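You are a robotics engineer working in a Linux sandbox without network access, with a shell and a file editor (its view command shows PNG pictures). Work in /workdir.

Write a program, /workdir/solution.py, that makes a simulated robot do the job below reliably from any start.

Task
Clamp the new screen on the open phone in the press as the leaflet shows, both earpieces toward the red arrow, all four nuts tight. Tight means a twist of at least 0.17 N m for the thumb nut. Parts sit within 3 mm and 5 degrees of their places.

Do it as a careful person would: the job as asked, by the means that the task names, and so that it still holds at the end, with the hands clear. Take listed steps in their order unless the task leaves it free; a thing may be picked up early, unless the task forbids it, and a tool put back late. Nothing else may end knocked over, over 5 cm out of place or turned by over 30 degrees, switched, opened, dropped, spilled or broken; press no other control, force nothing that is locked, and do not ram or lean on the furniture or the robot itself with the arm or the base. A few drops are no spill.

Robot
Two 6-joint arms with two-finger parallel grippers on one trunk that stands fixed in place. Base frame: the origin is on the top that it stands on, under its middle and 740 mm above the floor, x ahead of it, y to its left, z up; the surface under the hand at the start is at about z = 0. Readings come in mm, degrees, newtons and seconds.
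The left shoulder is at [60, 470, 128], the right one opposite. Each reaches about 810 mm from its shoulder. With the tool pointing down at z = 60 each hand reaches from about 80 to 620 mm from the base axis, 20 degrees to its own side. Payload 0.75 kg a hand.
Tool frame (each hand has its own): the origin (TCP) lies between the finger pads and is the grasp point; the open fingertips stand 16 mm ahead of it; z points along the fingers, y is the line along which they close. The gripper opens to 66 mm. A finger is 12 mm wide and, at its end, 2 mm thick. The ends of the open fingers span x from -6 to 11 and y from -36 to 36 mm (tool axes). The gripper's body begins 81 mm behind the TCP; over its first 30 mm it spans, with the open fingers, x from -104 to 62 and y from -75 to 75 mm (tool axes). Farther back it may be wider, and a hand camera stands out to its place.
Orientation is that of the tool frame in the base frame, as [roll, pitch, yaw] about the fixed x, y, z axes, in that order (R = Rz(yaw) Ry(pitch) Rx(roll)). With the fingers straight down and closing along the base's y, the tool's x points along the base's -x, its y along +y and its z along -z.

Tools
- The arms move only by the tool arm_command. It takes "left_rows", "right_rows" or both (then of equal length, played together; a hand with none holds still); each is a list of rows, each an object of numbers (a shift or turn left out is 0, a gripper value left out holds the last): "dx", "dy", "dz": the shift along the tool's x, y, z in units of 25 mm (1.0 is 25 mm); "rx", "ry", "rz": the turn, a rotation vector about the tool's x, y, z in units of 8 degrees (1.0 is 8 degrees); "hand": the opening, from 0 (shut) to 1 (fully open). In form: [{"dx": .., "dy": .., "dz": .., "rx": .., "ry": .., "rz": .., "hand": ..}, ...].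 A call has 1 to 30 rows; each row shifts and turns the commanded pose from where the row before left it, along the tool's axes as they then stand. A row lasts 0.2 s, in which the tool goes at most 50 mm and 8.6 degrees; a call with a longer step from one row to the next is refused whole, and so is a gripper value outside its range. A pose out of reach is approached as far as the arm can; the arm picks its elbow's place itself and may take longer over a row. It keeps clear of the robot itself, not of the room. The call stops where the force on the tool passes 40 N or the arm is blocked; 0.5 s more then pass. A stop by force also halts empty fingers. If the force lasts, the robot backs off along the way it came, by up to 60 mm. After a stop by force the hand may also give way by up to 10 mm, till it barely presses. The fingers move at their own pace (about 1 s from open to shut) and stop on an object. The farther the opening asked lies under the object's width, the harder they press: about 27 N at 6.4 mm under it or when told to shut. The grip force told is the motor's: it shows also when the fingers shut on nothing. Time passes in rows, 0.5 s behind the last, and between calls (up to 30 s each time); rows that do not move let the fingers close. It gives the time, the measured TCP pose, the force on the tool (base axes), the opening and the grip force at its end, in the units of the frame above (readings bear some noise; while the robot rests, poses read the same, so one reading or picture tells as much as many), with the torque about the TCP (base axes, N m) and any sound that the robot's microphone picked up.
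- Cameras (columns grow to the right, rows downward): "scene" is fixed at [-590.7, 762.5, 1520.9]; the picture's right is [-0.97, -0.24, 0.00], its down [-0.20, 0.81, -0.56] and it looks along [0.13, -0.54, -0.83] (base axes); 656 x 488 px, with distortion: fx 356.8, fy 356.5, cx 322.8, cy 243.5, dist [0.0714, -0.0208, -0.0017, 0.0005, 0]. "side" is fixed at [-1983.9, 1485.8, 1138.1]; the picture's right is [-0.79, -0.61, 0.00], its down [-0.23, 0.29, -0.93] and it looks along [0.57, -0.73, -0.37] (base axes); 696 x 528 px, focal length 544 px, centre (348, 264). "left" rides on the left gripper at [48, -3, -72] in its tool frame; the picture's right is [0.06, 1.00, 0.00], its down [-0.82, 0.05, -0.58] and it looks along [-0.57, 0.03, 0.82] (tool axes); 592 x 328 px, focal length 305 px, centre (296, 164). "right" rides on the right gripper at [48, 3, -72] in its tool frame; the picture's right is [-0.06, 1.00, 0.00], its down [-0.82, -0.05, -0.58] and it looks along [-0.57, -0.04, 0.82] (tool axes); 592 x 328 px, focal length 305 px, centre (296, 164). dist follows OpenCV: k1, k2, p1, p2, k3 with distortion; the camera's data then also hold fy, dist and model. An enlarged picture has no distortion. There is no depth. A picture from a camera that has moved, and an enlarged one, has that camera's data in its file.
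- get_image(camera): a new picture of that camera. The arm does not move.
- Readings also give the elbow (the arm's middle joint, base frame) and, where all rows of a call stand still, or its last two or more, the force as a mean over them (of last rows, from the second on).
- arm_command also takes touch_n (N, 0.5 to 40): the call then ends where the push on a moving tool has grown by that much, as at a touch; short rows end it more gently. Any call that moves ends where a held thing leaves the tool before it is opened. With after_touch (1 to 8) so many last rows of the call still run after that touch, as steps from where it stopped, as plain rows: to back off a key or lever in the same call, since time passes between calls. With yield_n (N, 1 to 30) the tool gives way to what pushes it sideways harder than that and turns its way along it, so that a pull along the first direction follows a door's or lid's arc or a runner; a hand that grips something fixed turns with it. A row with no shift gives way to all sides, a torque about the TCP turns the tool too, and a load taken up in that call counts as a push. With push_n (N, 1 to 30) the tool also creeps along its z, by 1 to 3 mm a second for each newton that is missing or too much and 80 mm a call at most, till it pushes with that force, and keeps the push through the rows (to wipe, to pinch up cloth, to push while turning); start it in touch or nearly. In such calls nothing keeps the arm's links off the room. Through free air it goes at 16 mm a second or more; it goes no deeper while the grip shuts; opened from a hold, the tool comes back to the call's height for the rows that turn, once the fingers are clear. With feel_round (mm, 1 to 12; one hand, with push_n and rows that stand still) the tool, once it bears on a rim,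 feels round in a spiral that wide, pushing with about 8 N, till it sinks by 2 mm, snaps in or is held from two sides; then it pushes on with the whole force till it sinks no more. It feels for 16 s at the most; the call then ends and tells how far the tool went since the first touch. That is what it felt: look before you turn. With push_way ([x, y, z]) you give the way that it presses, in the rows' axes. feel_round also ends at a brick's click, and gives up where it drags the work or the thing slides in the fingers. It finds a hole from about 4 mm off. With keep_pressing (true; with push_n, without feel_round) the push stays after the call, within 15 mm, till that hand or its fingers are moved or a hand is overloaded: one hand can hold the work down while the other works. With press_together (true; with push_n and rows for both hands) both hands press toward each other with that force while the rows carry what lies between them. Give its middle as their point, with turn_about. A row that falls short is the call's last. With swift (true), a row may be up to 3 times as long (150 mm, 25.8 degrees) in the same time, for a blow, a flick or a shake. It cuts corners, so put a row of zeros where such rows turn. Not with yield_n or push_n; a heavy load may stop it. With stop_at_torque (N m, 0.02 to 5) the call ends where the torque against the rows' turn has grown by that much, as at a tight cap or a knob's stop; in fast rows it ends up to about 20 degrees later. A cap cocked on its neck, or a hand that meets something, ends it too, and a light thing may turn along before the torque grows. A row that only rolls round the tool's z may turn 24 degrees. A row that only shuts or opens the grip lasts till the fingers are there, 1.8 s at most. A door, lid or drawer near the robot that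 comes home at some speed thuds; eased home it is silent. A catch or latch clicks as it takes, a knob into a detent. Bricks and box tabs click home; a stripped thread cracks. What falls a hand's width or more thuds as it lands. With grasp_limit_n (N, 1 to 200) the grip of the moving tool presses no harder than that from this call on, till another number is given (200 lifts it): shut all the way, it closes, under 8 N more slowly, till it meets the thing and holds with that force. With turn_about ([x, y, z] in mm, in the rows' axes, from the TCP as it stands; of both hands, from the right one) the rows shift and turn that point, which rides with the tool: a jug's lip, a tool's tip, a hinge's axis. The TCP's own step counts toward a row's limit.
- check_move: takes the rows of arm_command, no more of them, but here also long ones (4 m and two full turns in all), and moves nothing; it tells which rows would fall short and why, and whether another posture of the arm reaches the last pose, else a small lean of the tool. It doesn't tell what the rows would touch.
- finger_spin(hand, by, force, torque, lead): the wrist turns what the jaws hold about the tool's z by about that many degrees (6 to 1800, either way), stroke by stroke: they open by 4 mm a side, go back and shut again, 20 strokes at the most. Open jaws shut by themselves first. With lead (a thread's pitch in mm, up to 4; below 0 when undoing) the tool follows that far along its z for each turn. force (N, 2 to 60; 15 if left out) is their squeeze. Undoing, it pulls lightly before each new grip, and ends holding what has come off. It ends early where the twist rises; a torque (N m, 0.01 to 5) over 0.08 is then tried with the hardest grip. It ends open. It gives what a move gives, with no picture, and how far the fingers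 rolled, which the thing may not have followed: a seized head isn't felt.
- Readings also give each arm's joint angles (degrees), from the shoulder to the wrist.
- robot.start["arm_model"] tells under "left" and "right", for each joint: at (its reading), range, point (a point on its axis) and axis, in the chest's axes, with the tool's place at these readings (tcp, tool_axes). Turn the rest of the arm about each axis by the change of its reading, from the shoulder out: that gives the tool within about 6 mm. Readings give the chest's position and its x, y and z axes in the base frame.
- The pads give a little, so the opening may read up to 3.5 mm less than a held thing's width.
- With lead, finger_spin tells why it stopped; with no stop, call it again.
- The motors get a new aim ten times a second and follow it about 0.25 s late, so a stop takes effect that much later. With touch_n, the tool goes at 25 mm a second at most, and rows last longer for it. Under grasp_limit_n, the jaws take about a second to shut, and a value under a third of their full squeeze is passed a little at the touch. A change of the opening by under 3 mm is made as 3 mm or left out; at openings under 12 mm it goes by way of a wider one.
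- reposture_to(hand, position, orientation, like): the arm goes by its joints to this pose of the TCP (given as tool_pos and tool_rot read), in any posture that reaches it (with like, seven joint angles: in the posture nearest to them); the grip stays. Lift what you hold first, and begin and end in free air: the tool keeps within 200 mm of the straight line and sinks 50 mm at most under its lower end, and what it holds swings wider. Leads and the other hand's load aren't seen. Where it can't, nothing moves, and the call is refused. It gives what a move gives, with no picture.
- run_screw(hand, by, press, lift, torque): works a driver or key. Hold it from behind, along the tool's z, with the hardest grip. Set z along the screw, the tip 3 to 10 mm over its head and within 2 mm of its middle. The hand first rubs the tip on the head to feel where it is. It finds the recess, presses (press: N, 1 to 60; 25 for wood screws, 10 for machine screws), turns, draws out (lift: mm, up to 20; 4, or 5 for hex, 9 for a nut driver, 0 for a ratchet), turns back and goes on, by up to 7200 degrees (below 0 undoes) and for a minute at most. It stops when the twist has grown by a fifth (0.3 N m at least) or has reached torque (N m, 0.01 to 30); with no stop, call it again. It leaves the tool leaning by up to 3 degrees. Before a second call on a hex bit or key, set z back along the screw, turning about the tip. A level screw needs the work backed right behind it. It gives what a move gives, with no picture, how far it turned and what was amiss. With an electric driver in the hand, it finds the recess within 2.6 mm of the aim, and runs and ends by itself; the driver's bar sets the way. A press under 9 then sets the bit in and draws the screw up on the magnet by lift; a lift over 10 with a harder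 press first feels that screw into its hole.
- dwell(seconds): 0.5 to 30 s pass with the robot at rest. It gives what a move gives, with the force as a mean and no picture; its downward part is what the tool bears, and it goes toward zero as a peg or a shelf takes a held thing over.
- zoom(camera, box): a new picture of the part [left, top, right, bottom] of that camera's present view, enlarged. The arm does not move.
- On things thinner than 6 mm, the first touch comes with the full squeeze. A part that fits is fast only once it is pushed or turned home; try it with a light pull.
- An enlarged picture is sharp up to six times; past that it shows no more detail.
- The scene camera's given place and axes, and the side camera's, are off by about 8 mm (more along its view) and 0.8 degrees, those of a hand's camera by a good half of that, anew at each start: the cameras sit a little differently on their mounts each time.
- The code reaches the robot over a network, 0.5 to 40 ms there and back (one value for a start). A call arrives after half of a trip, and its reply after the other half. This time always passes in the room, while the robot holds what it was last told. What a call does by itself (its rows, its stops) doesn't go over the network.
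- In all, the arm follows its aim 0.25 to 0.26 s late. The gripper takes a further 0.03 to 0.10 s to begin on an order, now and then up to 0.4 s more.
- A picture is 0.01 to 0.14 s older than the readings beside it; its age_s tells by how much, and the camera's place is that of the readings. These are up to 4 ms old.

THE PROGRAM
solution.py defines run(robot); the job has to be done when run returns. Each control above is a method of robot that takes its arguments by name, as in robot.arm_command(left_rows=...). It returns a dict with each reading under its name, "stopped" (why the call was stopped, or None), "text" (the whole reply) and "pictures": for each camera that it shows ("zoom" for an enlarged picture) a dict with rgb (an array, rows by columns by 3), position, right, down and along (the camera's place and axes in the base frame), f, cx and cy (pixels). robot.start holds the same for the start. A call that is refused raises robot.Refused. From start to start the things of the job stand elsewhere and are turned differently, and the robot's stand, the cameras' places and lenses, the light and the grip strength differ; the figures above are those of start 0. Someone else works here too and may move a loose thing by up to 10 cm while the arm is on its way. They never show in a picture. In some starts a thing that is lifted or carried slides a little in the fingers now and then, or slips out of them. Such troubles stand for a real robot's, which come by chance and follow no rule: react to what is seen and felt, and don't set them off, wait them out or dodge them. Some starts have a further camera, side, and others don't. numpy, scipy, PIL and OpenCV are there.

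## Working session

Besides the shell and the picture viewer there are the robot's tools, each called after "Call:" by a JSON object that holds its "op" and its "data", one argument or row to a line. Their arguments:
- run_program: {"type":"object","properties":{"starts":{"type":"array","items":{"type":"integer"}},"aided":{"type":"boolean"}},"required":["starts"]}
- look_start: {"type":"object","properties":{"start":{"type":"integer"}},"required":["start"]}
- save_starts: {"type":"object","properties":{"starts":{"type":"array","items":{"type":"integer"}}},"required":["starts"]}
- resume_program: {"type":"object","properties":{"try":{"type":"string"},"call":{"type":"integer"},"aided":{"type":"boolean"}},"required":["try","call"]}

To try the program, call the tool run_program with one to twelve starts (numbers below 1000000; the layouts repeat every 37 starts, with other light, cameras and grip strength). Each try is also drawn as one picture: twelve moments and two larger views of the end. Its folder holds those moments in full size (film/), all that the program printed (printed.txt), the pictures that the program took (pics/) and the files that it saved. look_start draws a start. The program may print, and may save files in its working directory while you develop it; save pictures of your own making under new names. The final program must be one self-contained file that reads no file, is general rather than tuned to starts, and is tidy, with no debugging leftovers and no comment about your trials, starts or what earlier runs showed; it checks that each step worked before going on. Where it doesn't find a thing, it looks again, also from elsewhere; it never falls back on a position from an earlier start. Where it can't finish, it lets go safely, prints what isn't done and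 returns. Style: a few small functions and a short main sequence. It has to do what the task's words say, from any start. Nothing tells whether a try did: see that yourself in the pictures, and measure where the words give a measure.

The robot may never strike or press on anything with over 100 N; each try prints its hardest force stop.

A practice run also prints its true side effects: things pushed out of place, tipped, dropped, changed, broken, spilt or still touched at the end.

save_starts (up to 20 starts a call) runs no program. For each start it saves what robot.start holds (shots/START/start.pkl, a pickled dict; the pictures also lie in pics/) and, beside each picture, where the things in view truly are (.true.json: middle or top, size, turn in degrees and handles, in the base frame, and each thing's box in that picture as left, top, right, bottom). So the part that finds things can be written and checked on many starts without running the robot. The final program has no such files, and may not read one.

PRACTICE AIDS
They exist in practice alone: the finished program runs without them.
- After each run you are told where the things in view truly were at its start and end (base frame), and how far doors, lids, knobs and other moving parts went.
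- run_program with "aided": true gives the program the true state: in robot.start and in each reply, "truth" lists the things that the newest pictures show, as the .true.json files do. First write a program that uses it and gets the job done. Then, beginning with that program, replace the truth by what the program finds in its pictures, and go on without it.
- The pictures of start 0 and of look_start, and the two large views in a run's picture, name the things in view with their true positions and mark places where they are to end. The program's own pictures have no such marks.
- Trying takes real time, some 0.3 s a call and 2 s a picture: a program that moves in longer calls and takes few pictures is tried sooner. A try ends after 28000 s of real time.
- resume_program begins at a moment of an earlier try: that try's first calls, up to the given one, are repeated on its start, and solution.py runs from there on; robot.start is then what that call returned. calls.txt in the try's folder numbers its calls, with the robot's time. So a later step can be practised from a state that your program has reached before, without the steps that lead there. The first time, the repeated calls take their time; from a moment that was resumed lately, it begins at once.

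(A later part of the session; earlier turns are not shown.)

Call:
{"op": "run_program", "data": {
  "starts": [0,1,2,5,7,9,11,13,14,15,16,19],
  "aided": true
}}

```text
start 0: the program ran to its end; ended at 3265 s after 3323 calls; force stops 0; side effects: none; picture: runs/027_start0/film.png
truly, at the start (base frame, mm): press bed middle [273.0, 272.0, 18.0], turned 0.0 degrees; open phone middle [180.0, 164.0, 18.0], turned -90.0 degrees; new screen middle [258.0, 164.0, 15.0], turned -90.0 degrees; press pad middle [336.0, 164.0, 18.0], turned -90.0 degrees; pressure plate middle [246.0, -491.0, 4.0], turned 142.0 degrees; guide pin middle [348.0, -224.0, 26.0], turned 90.0 degrees; guide pin middle [348.0, -262.0, 26.0], turned 90.0 degrees; guide pin middle [348.0, -300.0, 26.0], turned 90.0 degrees; guide pin middle [348.0, -338.0, 26.0], turned 90.0 degrees; clamp bar middle [95.0, -113.0, 5.0], turned -93.0 degrees; clamp bar middle [195.0, -362.0, 5.0], turned -63.0 degrees; thumb nut middle [339.0, -104.0, 7.0], turned 98.0 degrees; thumb nut middle [297.0, -463.0, 12.0], turned -33.0 degrees; thumb nut middle [413.0, -319.0, 7.0], turned -62.0 degrees; thumb nut middle [393.0, -412.0, 7.0], turned 10.0 degrees; leaflet middle [487.0, -56.0, 133.0], turned -90.0 degrees
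truly, at the end (base frame, mm): press bed middle [218.0, -58.0, 21.0], turned -91.0 degrees; open phone middle [218.0, -58.0, 29.0], turned -89.0 degrees; new screen middle [219.0, -58.0, 35.0], turned -89.0 degrees; press pad middle [217.0, -57.0, 40.0], turned -89.0 degrees; pressure plate middle [218.0, -56.0, 48.0], turned -91.0 degrees; guide pin middle [204.0, 11.0, 28.0], turned 180.0 degrees; guide pin middle [232.0, 11.0, 28.0], turned 150.0 degrees; guide pin middle [202.0, -124.0, 28.0], turned 135.0 degrees; clamp bar middle [218.0, -94.0, 57.0], turned -91.0 degrees; clamp bar middle [218.0, -18.0, 57.0], turned -90.0 degrees; thumb nut middle [185.0, -94.0, 69.0], turned 14.0 degrees; thumb nut middle [251.0, -94.0, 69.0], turned 171.0 degrees; thumb nut middle [251.0, -18.0, 69.0], turned 130.0 degrees; thumb nut middle [185.0, -18.0, 68.0], turned -123.0 degrees

start 1: the program ran to its end; ended at 2631 s after 2683 calls; force stops 8, the hardest at 40 N; side effects: none; picture: runs/027_start1/film.png
truly, at the start (base frame, mm): press bed middle [404.0, 383.0, 18.0], turned -2.0 degrees; open phone middle [330.0, 264.0, 18.0], turned -90.0 degrees; new screen middle [408.0, 264.0, 15.0], turned -90.0 degrees; press pad middle [486.0, 264.0, 18.0], turned -90.0 degrees; pressure plate middle [355.0, -127.0, 4.0], turned -142.0 degrees; guide pin middle [498.0, -124.0, 26.0], turned 90.0 degrees; guide pin middle [498.0, -162.0, 26.0], turned 90.0 degrees; guide pin middle [498.0, -200.0, 26.0], turned 90.0 degrees; guide pin middle [498.0, -238.0, 26.0], turned 90.0 degrees; clamp bar middle [215.0, -108.0, 5.0], turned 102.0 degrees; clamp bar middle [248.0, -327.0, 5.0], turned 149.0 degrees; thumb nut middle [247.0, -99.0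, 17.0], turned -142.0 degrees; thumb nut middle [433.0, -304.0, 7.0], turned 91.0 degrees; thumb nut middle [493.0, 65.0, 7.0], turned 109.0 degrees; thumb nut middle [451.0, -68.0, 7.0], turned 179.0 degrees; leaflet middle [628.0, 53.0, 133.0], turned -90.0 degrees
truly, at the end (base frame, mm): press bed middle [368.0, 43.0, 21.0], turned -90.0 degrees; open phone middle [368.0, 43.0, 29.0], turned -90.0 degrees; new screen middle [369.0, 43.0, 35.0], turned -90.0 degrees; press pad middle [369.0, 43.0, 40.0], turned -90.0 degrees; pressure plate middle [368.0, 45.0, 48.0], turned -90.0 degrees; guide pin middle [354.0, -23.0, 28.0], turned 75.0 degrees; guide pin middle [382.0, -23.0, 28.0], turned 45.0 degrees; guide pin middle [354.0, 111.0, 28.0], turned 134.0 degrees; guide pin middle [383.0, 111.0, 28.0], turned 120.0 degrees; clamp bar middle [368.0, 82.0, 57.0], turned 90.0 degrees; clamp bar middle [369.0, 6.0, 57.0], turned 91.0 degrees; thumb nut middle [401.0, 82.0, 69.0], turned -158.0 degrees; thumb nut middle [401.0, 6.0, 69.0], turned 93.0 degrees; thumb nut middle [335.0, 82.0, 69.0], turned -51.0 degrees; thumb nut middle [335.0, 6.0, 69.0], turned 98.0 degrees

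start 2: the program ran to its end; ended at 2210 s after 2206 calls; force stops 0; side effects: none; picture: runs/027_start2/film.png
truly, at the start (base frame, mm): press bed middle [439.0, 272.0, 17.0], turned -2.0 degrees; open phone middle [330.0, 163.0, 18.0], turned -91.0 degrees; new screen middle [408.0, 164.0, 15.0], turned -90.0 degrees; press pad middle [486.0, 164.0, 18.0], turned -90.0 degrees; pressure plate middle [210.0, -110.0, 4.0], turned -174.0 degrees; guide pin middle [498.0, -224.0, 26.0], turned 90.0 degrees; guide pin middle [498.0, -262.0, 26.0], turned 90.0 degrees; guide pin middle [498.0, -300.0, 26.0], turned 90.0 degrees; guide pin middle [498.0, -338.0, 26.0], turned 90.0 degrees; clamp bar middle [297.0, -334.0, 5.0], turned 157.0 degrees; clamp bar middle [366.0, -190.0, 5.0], turned 119.0 degrees; thumb nut middle [206.0, -236.0, 7.0], turned -147.0 degrees; thumb nut middle [410.0, -445.0, 7.0], turned 12.0 degrees; thumb nut middle [360.0, -324.0, 7.0], turned -94.0 degrees; leaflet middle [637.0, -56.0, 133.0], turned -90.0 degrees
truly, at the end (base frame, mm): press bed middle [369.0, -56.0, 21.0], turned 90.0 degrees; open phone middle [368.0, -57.0, 29.0], turned -90.0 degrees; new screen middle [368.0, -58.0, 34.0], turned -90.0 degrees; press pad middle [368.0, -58.0, 40.0], turned -90.0 degrees; pressure plate middle [368.0, -55.0, 48.0], turned -90.0 degrees; guide pin middle [354.0, 11.0, 28.0], turned 120.0 degrees; guide pin middle [383.0, 11.0, 28.0], turned 90.0 degrees; clamp bar middle [368.0, -17.0, 57.0], turned 90.0 degrees; clamp bar middle [368.0, -94.0, 57.0], turned 91.0 degrees; thumb nut middle [335.0, -94.0, 68.0], turned 73.0 degrees; thumb nut middle [401.0, -18.0, 69.0], turned -36.0 degrees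; thumb nut middle [335.0, -18.0, 69.0], turned 178.0 degrees

start 5: the program ran to its end; ended at 2560 s after 2510 calls; force stops 0; side effects: none; picture: runs/027_start5/film.png
truly, at the start (base frame, mm): press bed middle [258.0, 274.0, 18.0], turned 0.0 degrees; open phone middle [182.0, 168.0, 18.0], turned -90.0 degrees; new screen middle [258.0, 164.0, 15.0], turned -90.0 degrees; press pad middle [336.0, 164.0, 18.0], turned -90.0 degrees; pressure plate middle [115.0, -218.0, 4.0], turned -59.0 degrees; guide pin middle [348.0, -224.0, 26.0], turned 90.0 degrees; guide pin middle [348.0, -262.0, 26.0], turned 90.0 degrees; guide pin middle [348.0, -300.0, 26.0], turned 90.0 degrees; guide pin middle [348.0, -338.0, 26.0], turned 90.0 degrees; clamp bar middle [398.0, -401.0, 5.0], turned 6.0 degrees; clamp bar middle [245.0, -469.0, 5.0], turned 44.0 degrees; thumb nut middle [322.0, -77.0, 7.0], turned -72.0 degrees; leaflet middle [487.0, -56.0, 133.0], turned -90.0 degrees
truly, at the end (base frame, mm): press bed middle [219.0, -57.0, 21.0], turned -90.0 degrees; open phone middle [218.0, -56.0, 29.0], turned -89.0 degrees; new screen middle [218.0, -57.0, 35.0], turned -89.0 degrees; press pad middle [218.0, -58.0, 40.0], turned -89.0 degrees; pressure plate middle [218.0, -55.0, 48.0], turned -90.0 degrees; guide pin middle [233.0, -124.0, 28.0], turned 137.0 degrees; guide pin middle [204.0, 11.0, 28.0], turned -180.0 degrees; guide pin middle [233.0, 11.0, 28.0], turned 150.0 degrees; guide pin middle [204.0, -124.0, 28.0], turned 135.0 degrees; clamp bar middle [218.0, -94.0, 57.0], turned 90.0 degrees; clamp bar middle [218.0, -18.0, 57.0], turned 90.0 degrees; thumb nut middle [251.0, -18.0, 69.0], turned 114.0 degrees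; thumb nut middle [251.0, -94.0, 69.0], turned -174.0 degrees; thumb nut middle [185.0, -18.0, 69.0], turned 149.0 degrees; thumb nut middle [185.0, -94.0, 69.0], turned 86.0 degrees

start 7: the program ran to its end; ended at 2540 s after 2557 calls; force stops 1, the hardest at 40 N; side effects: none; picture: runs/027_start7/film.png
truly, at the start (base frame, mm): press bed middle [380.0, 379.0, 17.0], turned 4.0 degrees; open phone middle [330.0, 264.0, 18.0], turned -90.0 degrees; new screen middle [413.0, 260.0, 15.0], turned -90.0 degrees; press pad middle [486.0, 264.0, 18.0], turned -90.0 degrees; pressure plate middle [162.0, -16.0, 4.0], turned 34.0 degrees; guide pin middle [498.0, -124.0, 26.0], turned 90.0 degrees; guide pin middle [498.0, -162.0, 26.0], turned 90.0 degrees; guide pin middle [498.0, -200.0, 26.0], turned 90.0 degrees; guide pin middle [498.0, -238.0, 26.0], turned 90.0 degrees; clamp bar middle [232.0, -312.0, 5.0], turned 65.0 degrees; clamp bar middle [440.0, -340.0, 5.0], turned 70.0 degrees; thumb nut middle [454.0, 31.0, 7.0], turned 106.0 degrees; thumb nut middle [287.0, -222.0, 7.0], turned 63.0 degrees; thumb nut middle [361.0, -263.0, 7.0], turned 75.0 degrees; thumb nut middle [455.0, -168.0, 21.0], turned -60.0 degrees; leaflet middle [618.0, -30.0, 133.0], turned -89.0 degrees
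truly, at the end (base frame, mm): press bed middle [369.0, 43.0, 21.0], turned -90.0 degrees; open phone middle [369.0, 43.0, 29.0], turned -90.0 degrees; new screen middle [368.0, 42.0, 35.0], turned -90.0 degrees; press pad middle [368.0, 41.0, 40.0], turned -90.0 degrees; pressure plate middle [367.0, 42.0, 48.0], turned -90.0 degrees; guide pin middle [354.0, -24.0, 28.0], turned 17.0 degrees; guide pin middle [383.0, -24.0, 28.0], turned 15.0 degrees; guide pin middle [354.0, 111.0, 28.0], turned 119.0 degrees; guide pin middle [383.0, 111.0, 28.0], turned 120.0 degrees; clamp bar middle [368.0, 5.0, 57.0], turned 90.0 degrees; clamp bar middle [367.0, 83.0, 57.0], turned -90.0 degrees; thumb nut middle [401.0, 82.0, 69.0], turned -152.0 degrees; thumb nut middle [335.0, 82.0, 69.0], turned -22.0 degrees; thumb nut middle [401.0, 6.0, 69.0], turned 57.0 degrees; thumb nut middle [335.0, 6.0, 69.0], turned -146.0 degrees

start 9: the program ran to its end; ended at 2302 s after 2232 calls; force stops 0; side effects: none; picture: runs/027_start9/film.png
truly, at the start (base frame, mm): press bed middle [258.0, 324.0, 18.0], turned 0.0 degrees; open phone middle [180.0, 214.0, 18.0], turned -90.0 degrees; new screen middle [258.0, 214.0, 15.0], turned -90.0 degrees; press pad middle [336.0, 214.0, 18.0], turned -90.0 degrees; pressure plate middle [62.0, -115.0, 4.0], turned -86.0 degrees; guide pin middle [348.0, -174.0, 26.0], turned 90.0 degrees; guide pin middle [348.0, -212.0, 26.0], turned 90.0 degrees; guide pin middle [348.0, -250.0, 26.0], turned 90.0 degrees; guide pin middle [348.0, -288.0, 26.0], turned 90.0 degrees; clamp bar middle [218.0, -160.0, 5.0], turned -112.0 degrees; clamp bar middle [209.0, -458.0, 5.0], turned -128.0 degrees; thumb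 nut middle [206.0, -146.0, 17.0], turned -11.0 degrees; thumb nut middle [105.0, -298.0, 7.0], turned -117.0 degrees; thumb nut middle [328.0, -364.0, 7.0], turned 169.0 degrees; leaflet middle [482.0, -30.0, 133.0], turned -90.0 degrees
truly, at the end (base frame, mm): press bed middle [219.0, -6.0, 21.0], turned -90.0 degrees; open phone middle [218.0, -6.0, 29.0], turned -90.0 degrees; new screen middle [218.0, -8.0, 34.0], turned -89.0 degrees; press pad middle [218.0, -7.0, 40.0], turned -90.0 degrees; pressure plate middle [218.0, -5.0, 48.0], turned -90.0 degrees; guide pin middle [233.0, -74.0, 28.0], turned 147.0 degrees; guide pin middle [204.0, -74.0, 28.0], turned 169.0 degrees; guide pin middle [204.0, 61.0, 28.0], turned 150.0 degrees; guide pin middle [233.0, 61.0, 28.0], turned 124.0 degrees; clamp bar middle [219.0, 33.0, 57.0], turned -90.0 degrees; clamp bar middle [218.0, -44.0, 57.0], turned -90.0 degrees; thumb nut middle [185.0, 32.0, 69.0], turned -161.0 degrees; thumb nut middle [251.0, -44.0, 69.0], turned 103.0 degrees; thumb nut middle [251.0, 32.0, 69.0], turned 93.0 degrees; thumb nut middle [185.0, -44.0, 69.0], turned -60.0 degrees

start 11: the program ran to its end; ended at 2266 s after 2392 calls; force stops 0; side effects: none; picture: runs/027_start11/film.png
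truly, at the start (base frame, mm): press bed middle [258.0, 274.0, 18.0], turned 0.0 degrees; open phone middle [180.0, 164.0, 18.0], turned -90.0 degrees; new screen middle [260.0, 162.0, 15.0], turned -91.0 degrees; press pad middle [336.0, 164.0, 18.0], turned -90.0 degrees; pressure plate middle [187.0, -199.0, 4.0], turned -171.0 degrees; guide pin middle [348.0, -224.0, 26.0], turned 90.0 degrees; guide pin middle [348.0, -262.0, 26.0], turned 90.0 degrees; guide pin middle [348.0, -300.0, 26.0], turned 90.0 degrees; guide pin middle [348.0, -338.0, 26.0], turned 90.0 degrees; clamp bar middle [240.0, -324.0, 5.0], turned -26.0 degrees; clamp bar middle [186.0, -425.0, 5.0], turned 0.0 degrees; thumb nut middle [386.0, -296.0, 7.0], turned -143.0 degrees; thumb nut middle [309.0, -443.0, 7.0], turned -123.0 degrees; thumb nut middle [48.0, -171.0, 7.0], turned 63.0 degrees; leaflet middle [487.0, -56.0, 133.0], turned -90.0 degrees
truly, at the end (base frame, mm): press bed middle [219.0, -56.0, 21.0], turned -90.0 degrees; open phone middle [219.0, -57.0, 29.0], turned -90.0 degrees; new screen middle [219.0, -57.0, 34.0], turned -90.0 degrees; press pad middle [219.0, -58.0, 40.0], turned -90.0 degrees; pressure plate middle [218.0, -55.0, 48.0], turned -90.0 degrees; guide pin middle [233.0, -124.0, 28.0], turned 148.0 degrees; guide pin middle [204.0, 11.0, 28.0], turned 150.0 degrees; guide pin middle [233.0, 11.0, 28.0], turned 118.0 degrees; guide pin middle [204.0, -123.0, 28.0], turned 149.0 degrees; clamp bar middle [218.0, -94.0, 57.0], turned -90.0 degrees; clamp bar middle [218.0, -17.0, 57.0], turned -90.0 degrees; thumb nut middle [185.0, -94.0, 68.0], turned 174.0 degrees; thumb nut middle [251.0, -94.0, 69.0], turned -26.0 degrees; thumb nut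 middle [251.0, -18.0, 69.0], turned -145.0 degrees; thumb nut middle [185.0, -18.0, 69.0], turned -89.0 degrees

start 13: the program ran to its end; ended at 2825 s after 2679 calls; force stops 1, the hardest at 40 N; side effects: none; picture: runs/027_start13/film.png
truly, at the start (base frame, mm): press bed middle [433.0, 279.0, 18.0], turned 5.0 degrees; open phone middle [328.0, 166.0, 18.0], turned -89.0 degrees; new screen middle [408.0, 164.0, 15.0], turned -90.0 degrees; press pad middle [486.0, 164.0, 18.0], turned -90.0 degrees; pressure plate middle [151.0, -77.0, 4.0], turned -156.0 degrees; guide pin middle [498.0, -224.0, 26.0], turned 90.0 degrees; guide pin middle [498.0, -262.0, 26.0], turned 90.0 degrees; guide pin middle [498.0, -300.0, 26.0], turned 90.0 degrees; clamp bar middle [293.0, -266.0, 5.0], turned 106.0 degrees; clamp bar middle [375.0, -352.0, 5.0], turned -114.0 degrees; thumb nut middle [349.0, -185.0, 7.0], turned -104.0 degrees; thumb nut middle [424.0, -173.0, 7.0], turned 85.0 degrees; thumb nut middle [291.0, -395.0, 7.0], turned 81.0 degrees; leaflet middle [630.0, -76.0, 133.0], turned -89.0 degrees
truly, at the end (base frame, mm): press bed middle [368.0, -56.0, 21.0], turned -90.0 degrees; open phone middle [369.0, -57.0, 29.0], turned -90.0 degrees; new screen middle [369.0, -58.0, 34.0], turned -90.0 degrees; press pad middle [369.0, -58.0, 40.0], turned -90.0 degrees; pressure plate middle [368.0, -57.0, 48.0], turned -90.0 degrees; guide pin middle [354.0, 11.0, 28.0], turned 120.0 degrees; guide pin middle [383.0, 11.0, 28.0], turned 90.0 degrees; clamp bar middle [369.0, -94.0, 57.0], turned 90.0 degrees; clamp bar middle [369.0, -17.0, 57.0], turned -90.0 degrees; thumb nut middle [401.0, -18.0, 69.0], turned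 161.0 degrees; thumb nut middle [335.0, -18.0, 69.0], turned -7.0 degrees

start 14: the program ran to its end; ended at 2488 s after 2457 calls; force stops 0; side effects: none; picture: runs/027_start14/film.png
truly, at the start (base frame, mm): press bed middle [258.0, 324.0, 18.0], turned 0.0 degrees; open phone middle [180.0, 218.0, 18.0], turned -92.0 degrees; new screen middle [258.0, 214.0, 15.0], turned -90.0 degrees; press pad middle [336.0, 214.0, 18.0], turned -90.0 degrees; pressure plate middle [171.0, -236.0, 4.0], turned 116.0 degrees; guide pin middle [348.0, -174.0, 26.0], turned 90.0 degrees; guide pin middle [348.0, -212.0, 26.0], turned 90.0 degrees; guide pin middle [348.0, -250.0, 26.0], turned 90.0 degrees; guide pin middle [348.0, -288.0, 26.0], turned 90.0 degrees; clamp bar middle [338.0, 67.0, 5.0], turned -17.0 degrees; clamp bar middle [193.0, -390.0, 5.0], turned -57.0 degrees; thumb nut middle [145.0, 74.0, 7.0], turned -126.0 degrees; leaflet middle [479.0, -1.0, 133.0], turned -90.0 degrees
truly, at the end (base frame, mm): press bed middle [219.0, -7.0, 21.0], turned -90.0 degrees; open phone middle [218.0, -6.0, 29.0], turned -89.0 degrees; new screen middle [218.0, -7.0, 35.0], turned -90.0 degrees; press pad middle [218.0, -7.0, 40.0], turned -90.0 degrees; pressure plate middle [218.0, -5.0, 48.0], turned 90.0 degrees; guide pin middle [233.0, -73.0, 28.0], turned 54.0 degrees; guide pin middle [204.0, -73.0, 28.0], turned 173.0 degrees; guide pin middle [203.0, 61.0, 28.0], turned 120.0 degrees; guide pin middle [233.0, 61.0, 28.0], turned 150.0 degrees; clamp bar middle [218.0, 32.0, 57.0], turned 90.0 degrees; clamp bar middle [217.0, -43.0, 57.0], turned -90.0 degrees; thumb nut middle [251.0, 32.0, 69.0], turned 107.0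 degrees; thumb nut middle [251.0, -44.0, 69.0], turned -164.0 degrees; thumb nut middle [185.0, 32.0, 69.0], turned 156.0 degrees; thumb nut middle [185.0, -44.0, 69.0], turned 101.0 degrees

start 15: the program ran to its end; ended at 2090 s after 2251 calls; force stops 0; side effects: none; picture: runs/027_start15/film.png
truly, at the start (base frame, mm): press bed middle [207.0, 283.0, 18.0], turned -1.0 degrees; open phone middle [130.0, 164.0, 18.0], turned -90.0 degrees; new screen middle [208.0, 164.0, 15.0], turned -90.0 degrees; press pad middle [286.0, 164.0, 18.0], turned -90.0 degrees; pressure plate middle [45.0, -291.0, 4.0], turned -25.0 degrees; clamp bar middle [287.0, -85.0, 5.0], turned 0.0 degrees; clamp bar middle [38.0, -169.0, 5.0], turned -104.0 degrees; thumb nut middle [144.0, -186.0, 7.0], turned 150.0 degrees; thumb nut middle [255.0, 24.0, 7.0], turned -84.0 degrees; thumb nut middle [308.0, -433.0, 7.0], turned -85.0 degrees; leaflet middle [437.0, -56.0, 133.0], turned -90.0 degrees
truly, at the end (base frame, mm): press bed middle [168.0, -56.0, 21.0], turned -90.0 degrees; open phone middle [169.0, -57.0, 29.0], turned -90.0 degrees; new screen middle [168.0, -57.0, 34.0], turned -90.0 degrees; press pad middle [168.0, -58.0, 40.0], turned -90.0 degrees; pressure plate middle [168.0, -56.0, 48.0], turned -89.0 degrees; guide pin middle [154.0, -124.0, 28.0], turned 90.0 degrees; guide pin middle [182.0, -123.0, 28.0], turned 150.0 degrees; guide pin middle [153.0, 11.0, 28.0], turned 150.0 degrees; guide pin middle [182.0, 11.0, 28.0], turned 149.0 degrees; clamp bar middle [168.0, -94.0, 57.0], turned -90.0 degrees; clamp bar middle [168.0, -17.0, 57.0], turned 90.0 degrees; thumb nut middle [135.0, -18.0, 69.0], turned -29.0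 degrees; thumb nut middle [135.0, -94.0, 69.0], turned 28.0 degrees; thumb nut middle [201.0, -18.0, 69.0], turned -117.0 degrees; thumb nut middle [201.0, -94.0, 69.0], turned -158.0 degrees

start 16: the program ran to its end; ended at 2391 s after 2324 calls; force stops 0; side effects: none; picture: runs/027_start16/film.png
truly, at the start (base frame, mm): press bed middle [233.0, 333.0, 18.0], turned 0.0 degrees; open phone middle [180.0, 214.0, 18.0], turned -90.0 degrees; new screen middle [261.0, 215.0, 15.0], turned -91.0 degrees; press pad middle [336.0, 214.0, 18.0], turned -90.0 degrees; pressure plate middle [123.0, -176.0, 4.0], turned -136.0 degrees; guide pin middle [348.0, -174.0, 26.0], turned 90.0 degrees; guide pin middle [348.0, -212.0, 26.0], turned 90.0 degrees; guide pin middle [348.0, -250.0, 26.0], turned 90.0 degrees; guide pin middle [348.0, -288.0, 26.0], turned 90.0 degrees; clamp bar middle [303.0, 121.0, 5.0], turned -90.0 degrees; clamp bar middle [226.0, -384.0, 5.0], turned -80.0 degrees; thumb nut middle [65.0, -79.0, 7.0], turned 164.0 degrees; thumb nut middle [300.0, -20.0, 7.0], turned -26.0 degrees; thumb nut middle [251.0, -297.0, 7.0], turned -60.0 degrees; thumb nut middle [299.0, -108.0, 7.0], turned 0.0 degrees; leaflet middle [485.0, 25.0, 133.0], turned -90.0 degrees
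truly, at the end (base frame, mm): press bed middle [218.0, -6.0, 21.0], turned -90.0 degrees; open phone middle [218.0, -6.0, 29.0], turned -90.0 degrees; new screen middle [218.0, -6.0, 35.0], turned -90.0 degrees; press pad middle [218.0, -6.0, 40.0], turned -90.0 degrees; pressure plate middle [218.0, -4.0, 48.0], turned -90.0 degrees; guide pin middle [233.0, -73.0, 28.0], turned 150.0 degrees; guide pin middle [204.0, 61.0, 28.0], turned 120.0 degrees; guide pin middle [233.0, 61.0, 28.0], turned 150.0 degrees; clamp bar middle [218.0, 32.0, 57.0], turned 90.0 degrees; clamp bar middle [219.0, -43.0, 57.0], turned -90.0 degrees; thumb nut middle [251.0, 32.0, 69.0], turned 95.0 degrees; thumb nut middle [185.0, 32.0, 69.0], turned 112.0 degrees; thumb nut middle [251.0, -44.0, 69.0], turned -99.0 degrees; thumb nut middle [185.0, -44.0, 69.0], turned -4.0 degrees

start 19: the program ran to its end; ended at 2247 s after 2293 calls; force stops 2, the hardest at 40 N; side effects: none; picture: runs/027_start19/film.png
truly, at the start (base frame, mm): press bed middle [408.0, 274.0, 18.0], turned 0.0 degrees; open phone middle [330.0, 164.0, 18.0], turned -90.0 degrees; new screen middle [408.0, 164.0, 15.0], turned -90.0 degrees; press pad middle [486.0, 164.0, 18.0], turned -90.0 degrees; pressure plate middle [320.0, -203.0, 4.0], turned -34.0 degrees; guide pin middle [498.0, -224.0, 26.0], turned 90.0 degrees; clamp bar middle [464.0, -154.0, 5.0], turned 111.0 degrees; clamp bar middle [158.0, -26.0, 5.0], turned -27.0 degrees; leaflet middle [627.0, -67.0, 133.0], turned -90.0 degrees
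truly, at the end (base frame, mm): press bed middle [369.0, -57.0, 21.0], turned -90.0 degrees; open phone middle [368.0, -56.0, 29.0], turned -89.0 degrees; new screen middle [368.0, -58.0, 35.0], turned -89.0 degrees; press pad middle [368.0, -57.0, 40.0], turned -89.0 degrees; pressure plate middle [368.0, -55.0, 48.0], turned 90.0 degrees; guide pin middle [354.0, 11.0, 28.0], turned 119.0 degrees; guide pin middle [383.0, 11.0, 28.0], turned 90.0 degrees; clamp bar middle [369.0, -18.0, 57.0], turned -91.0 degrees; thumb nut middle [401.0, -18.0, 69.0], turned -128.0 degrees; thumb nut middle [335.0, -18.0, 69.0], turned 178.0 degrees
```

```bash
cd /workdir; for s in 0 1 2 5 7 9 11 13 14 15 16 19; do echo "== $s"; grep -a "TROUBLE\|FINISHED\|STOP\|SHORT\|PUSH\|Traceback\|Error\|JUMP" runs/027_start$s/out.txt | cut -c1-190; cat runs/027_start$s/printed.txt | head -3; done
```

```text
== 0
FINISHED
== 1
TROUBLE the guide pin does not go into its place 382.8
STOP stopped (right hand): the force on the tool passed its limit at 40 N (the readings are fro [351.51 109.65  50.44] [62. 53. 42.  1. 64.  2.] 515.0
STOP stopped (right hand): the force on the tool passed its limit at 40 N (the readings are fro [387.85 107.58  73.57] [59. 54. 35.  2. 66. -2.] 571.4
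STOP stopped (right hand): the force on the tool passed its limit at 40 N (the readings are fro [380.75 109.21  46.1 ] [60. 56. 38.  3. 63. -1.] 592.3
STOP stopped in row 3 (right hand): the force on the tool passed its limit at 40 N (the reading [370.29 113.33  70.58] [61. 51. 42.  3. 61. -1.] 601.6
STOP stopped (right hand): the force on the tool passed its limit at 40 N (the readings are fro [375.08   3.71 105.61] [56. 47. 39.  1. 92. 54.] 901.4
STOP stopped (right hand): the force on the tool passed its limit at 40 N (the readings are fro [332.47  80.8   83.94] [  72.   53.   38.  -29.   81. -106.] 1009.4
STOP stopped (right hand): the force on the tool passed its limit at 40 N (the readings are fro [332.13  81.75  81.23] [  72.   53.   39.  -29.   80. -106.] 1011.6
STOP stopped in row 2 (right hand): the force on the tool passed its limit at 40 N (the reading [333.71  82.25  97.7 ] [  72.   51.   39.  -29.   80. -105.] 1021.7
FINISHED
== 2
TROUBLE the fingers do not hold the thumb nut 815.5
FINISHED
== 5
TROUBLE the thumb nut is no longer where it was 1210.0
FINISHED
== 7
STOP stopped (right hand): the force on the tool passed its limit at 40 N (the readings are fro [383.03 105.16  46.24] [62. 55. 39. -2. 59.  1.] 363.6
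STOP stopped in row 8 (left hand): the held thing left the tool; the commanded pose is now the  [393.31  13.04  97.23] [-54.  28.  79.   5.  49. 147.] 1504.7
FINISHED
== 9
STOP stopped in row 2 (left hand): the held thing left the tool; the commanded pose is now the  [213.77  -8.09  96.07] [-72.  31.  70.  -2.  78.  19.] 502.0
TROUBLE the screen slipped out of the fingers 502.0
FINISHED
== 11
PUSH clamp bar [ 179. -425.    5.] [ 163. -395.   22.   -6.   15.   40.] [55. -0. -0.] 807.2
FINISHED
== 13
STOP stopped (left hand): the force on the tool passed its limit at 40 N (the readings are from [368.13 -78.58  83.42] [-58.  52.  36.  -7.  76.  30.] 402.4
PUSH thumb nut [ 391. -204.   11.] [ 414. -197.   21.    0.   -0.  100.] [-51. -16.   0.] 1355.5
PUSH thumb nut [ 339. -217.   12.] [ 362. -214.   22.    0.   -0.  100.] [-52.  -8.   0.] 1511.8
PUSH thumb nut [ 288. -225.   13.] [ 311. -222.   22.    0.   -0.  100.] [-52.  -8.   0.] 1722.6
FINISHED
== 14
TROUBLE the clamp bar is no longer where it was 674.1
FINISHED
== 15
TROUBLE the guide pin cannot be looked at 307.3
FINISHED
== 16
PUSH clamp bar [304. 122.   5.] [ 360.  121.   22.   -0.   -0. -100.] [-55.  -0.  -0.] 681.1
PUSH clamp bar [253. 125.   4.] [198. 125.  20.  -0.  -0. -20.] [55. -1.  0.] 783.9
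PUSH clamp bar [305. 122.   4.] [250. 125.  20.  -0.  -0. -20.] [55. -3.  0.] 885.0
FINISHED
== 19
TROUBLE the clamp bar is no longer where it was 689.9
STOP stopped in row 1 (right hand): the force on the tool passed its limit at 40 N (the reading [398.33 -14.78  85.24] [54. 50. 39. -3. 90. -4.] 1936.4
STOP stopped in row 2 (right hand): the held thing left the tool; the commanded pose is now the [399.42 -15.48  85.41] [54. 50. 39. -3. 90. 24.] 1938.5
STOP stopped (right hand): the force on the tool passed its limit at 40 N (the readings are fro [399.32 -15.49  85.48] [54. 49. 40. -3. 89. 24.] 1940.3
FINISHED
```

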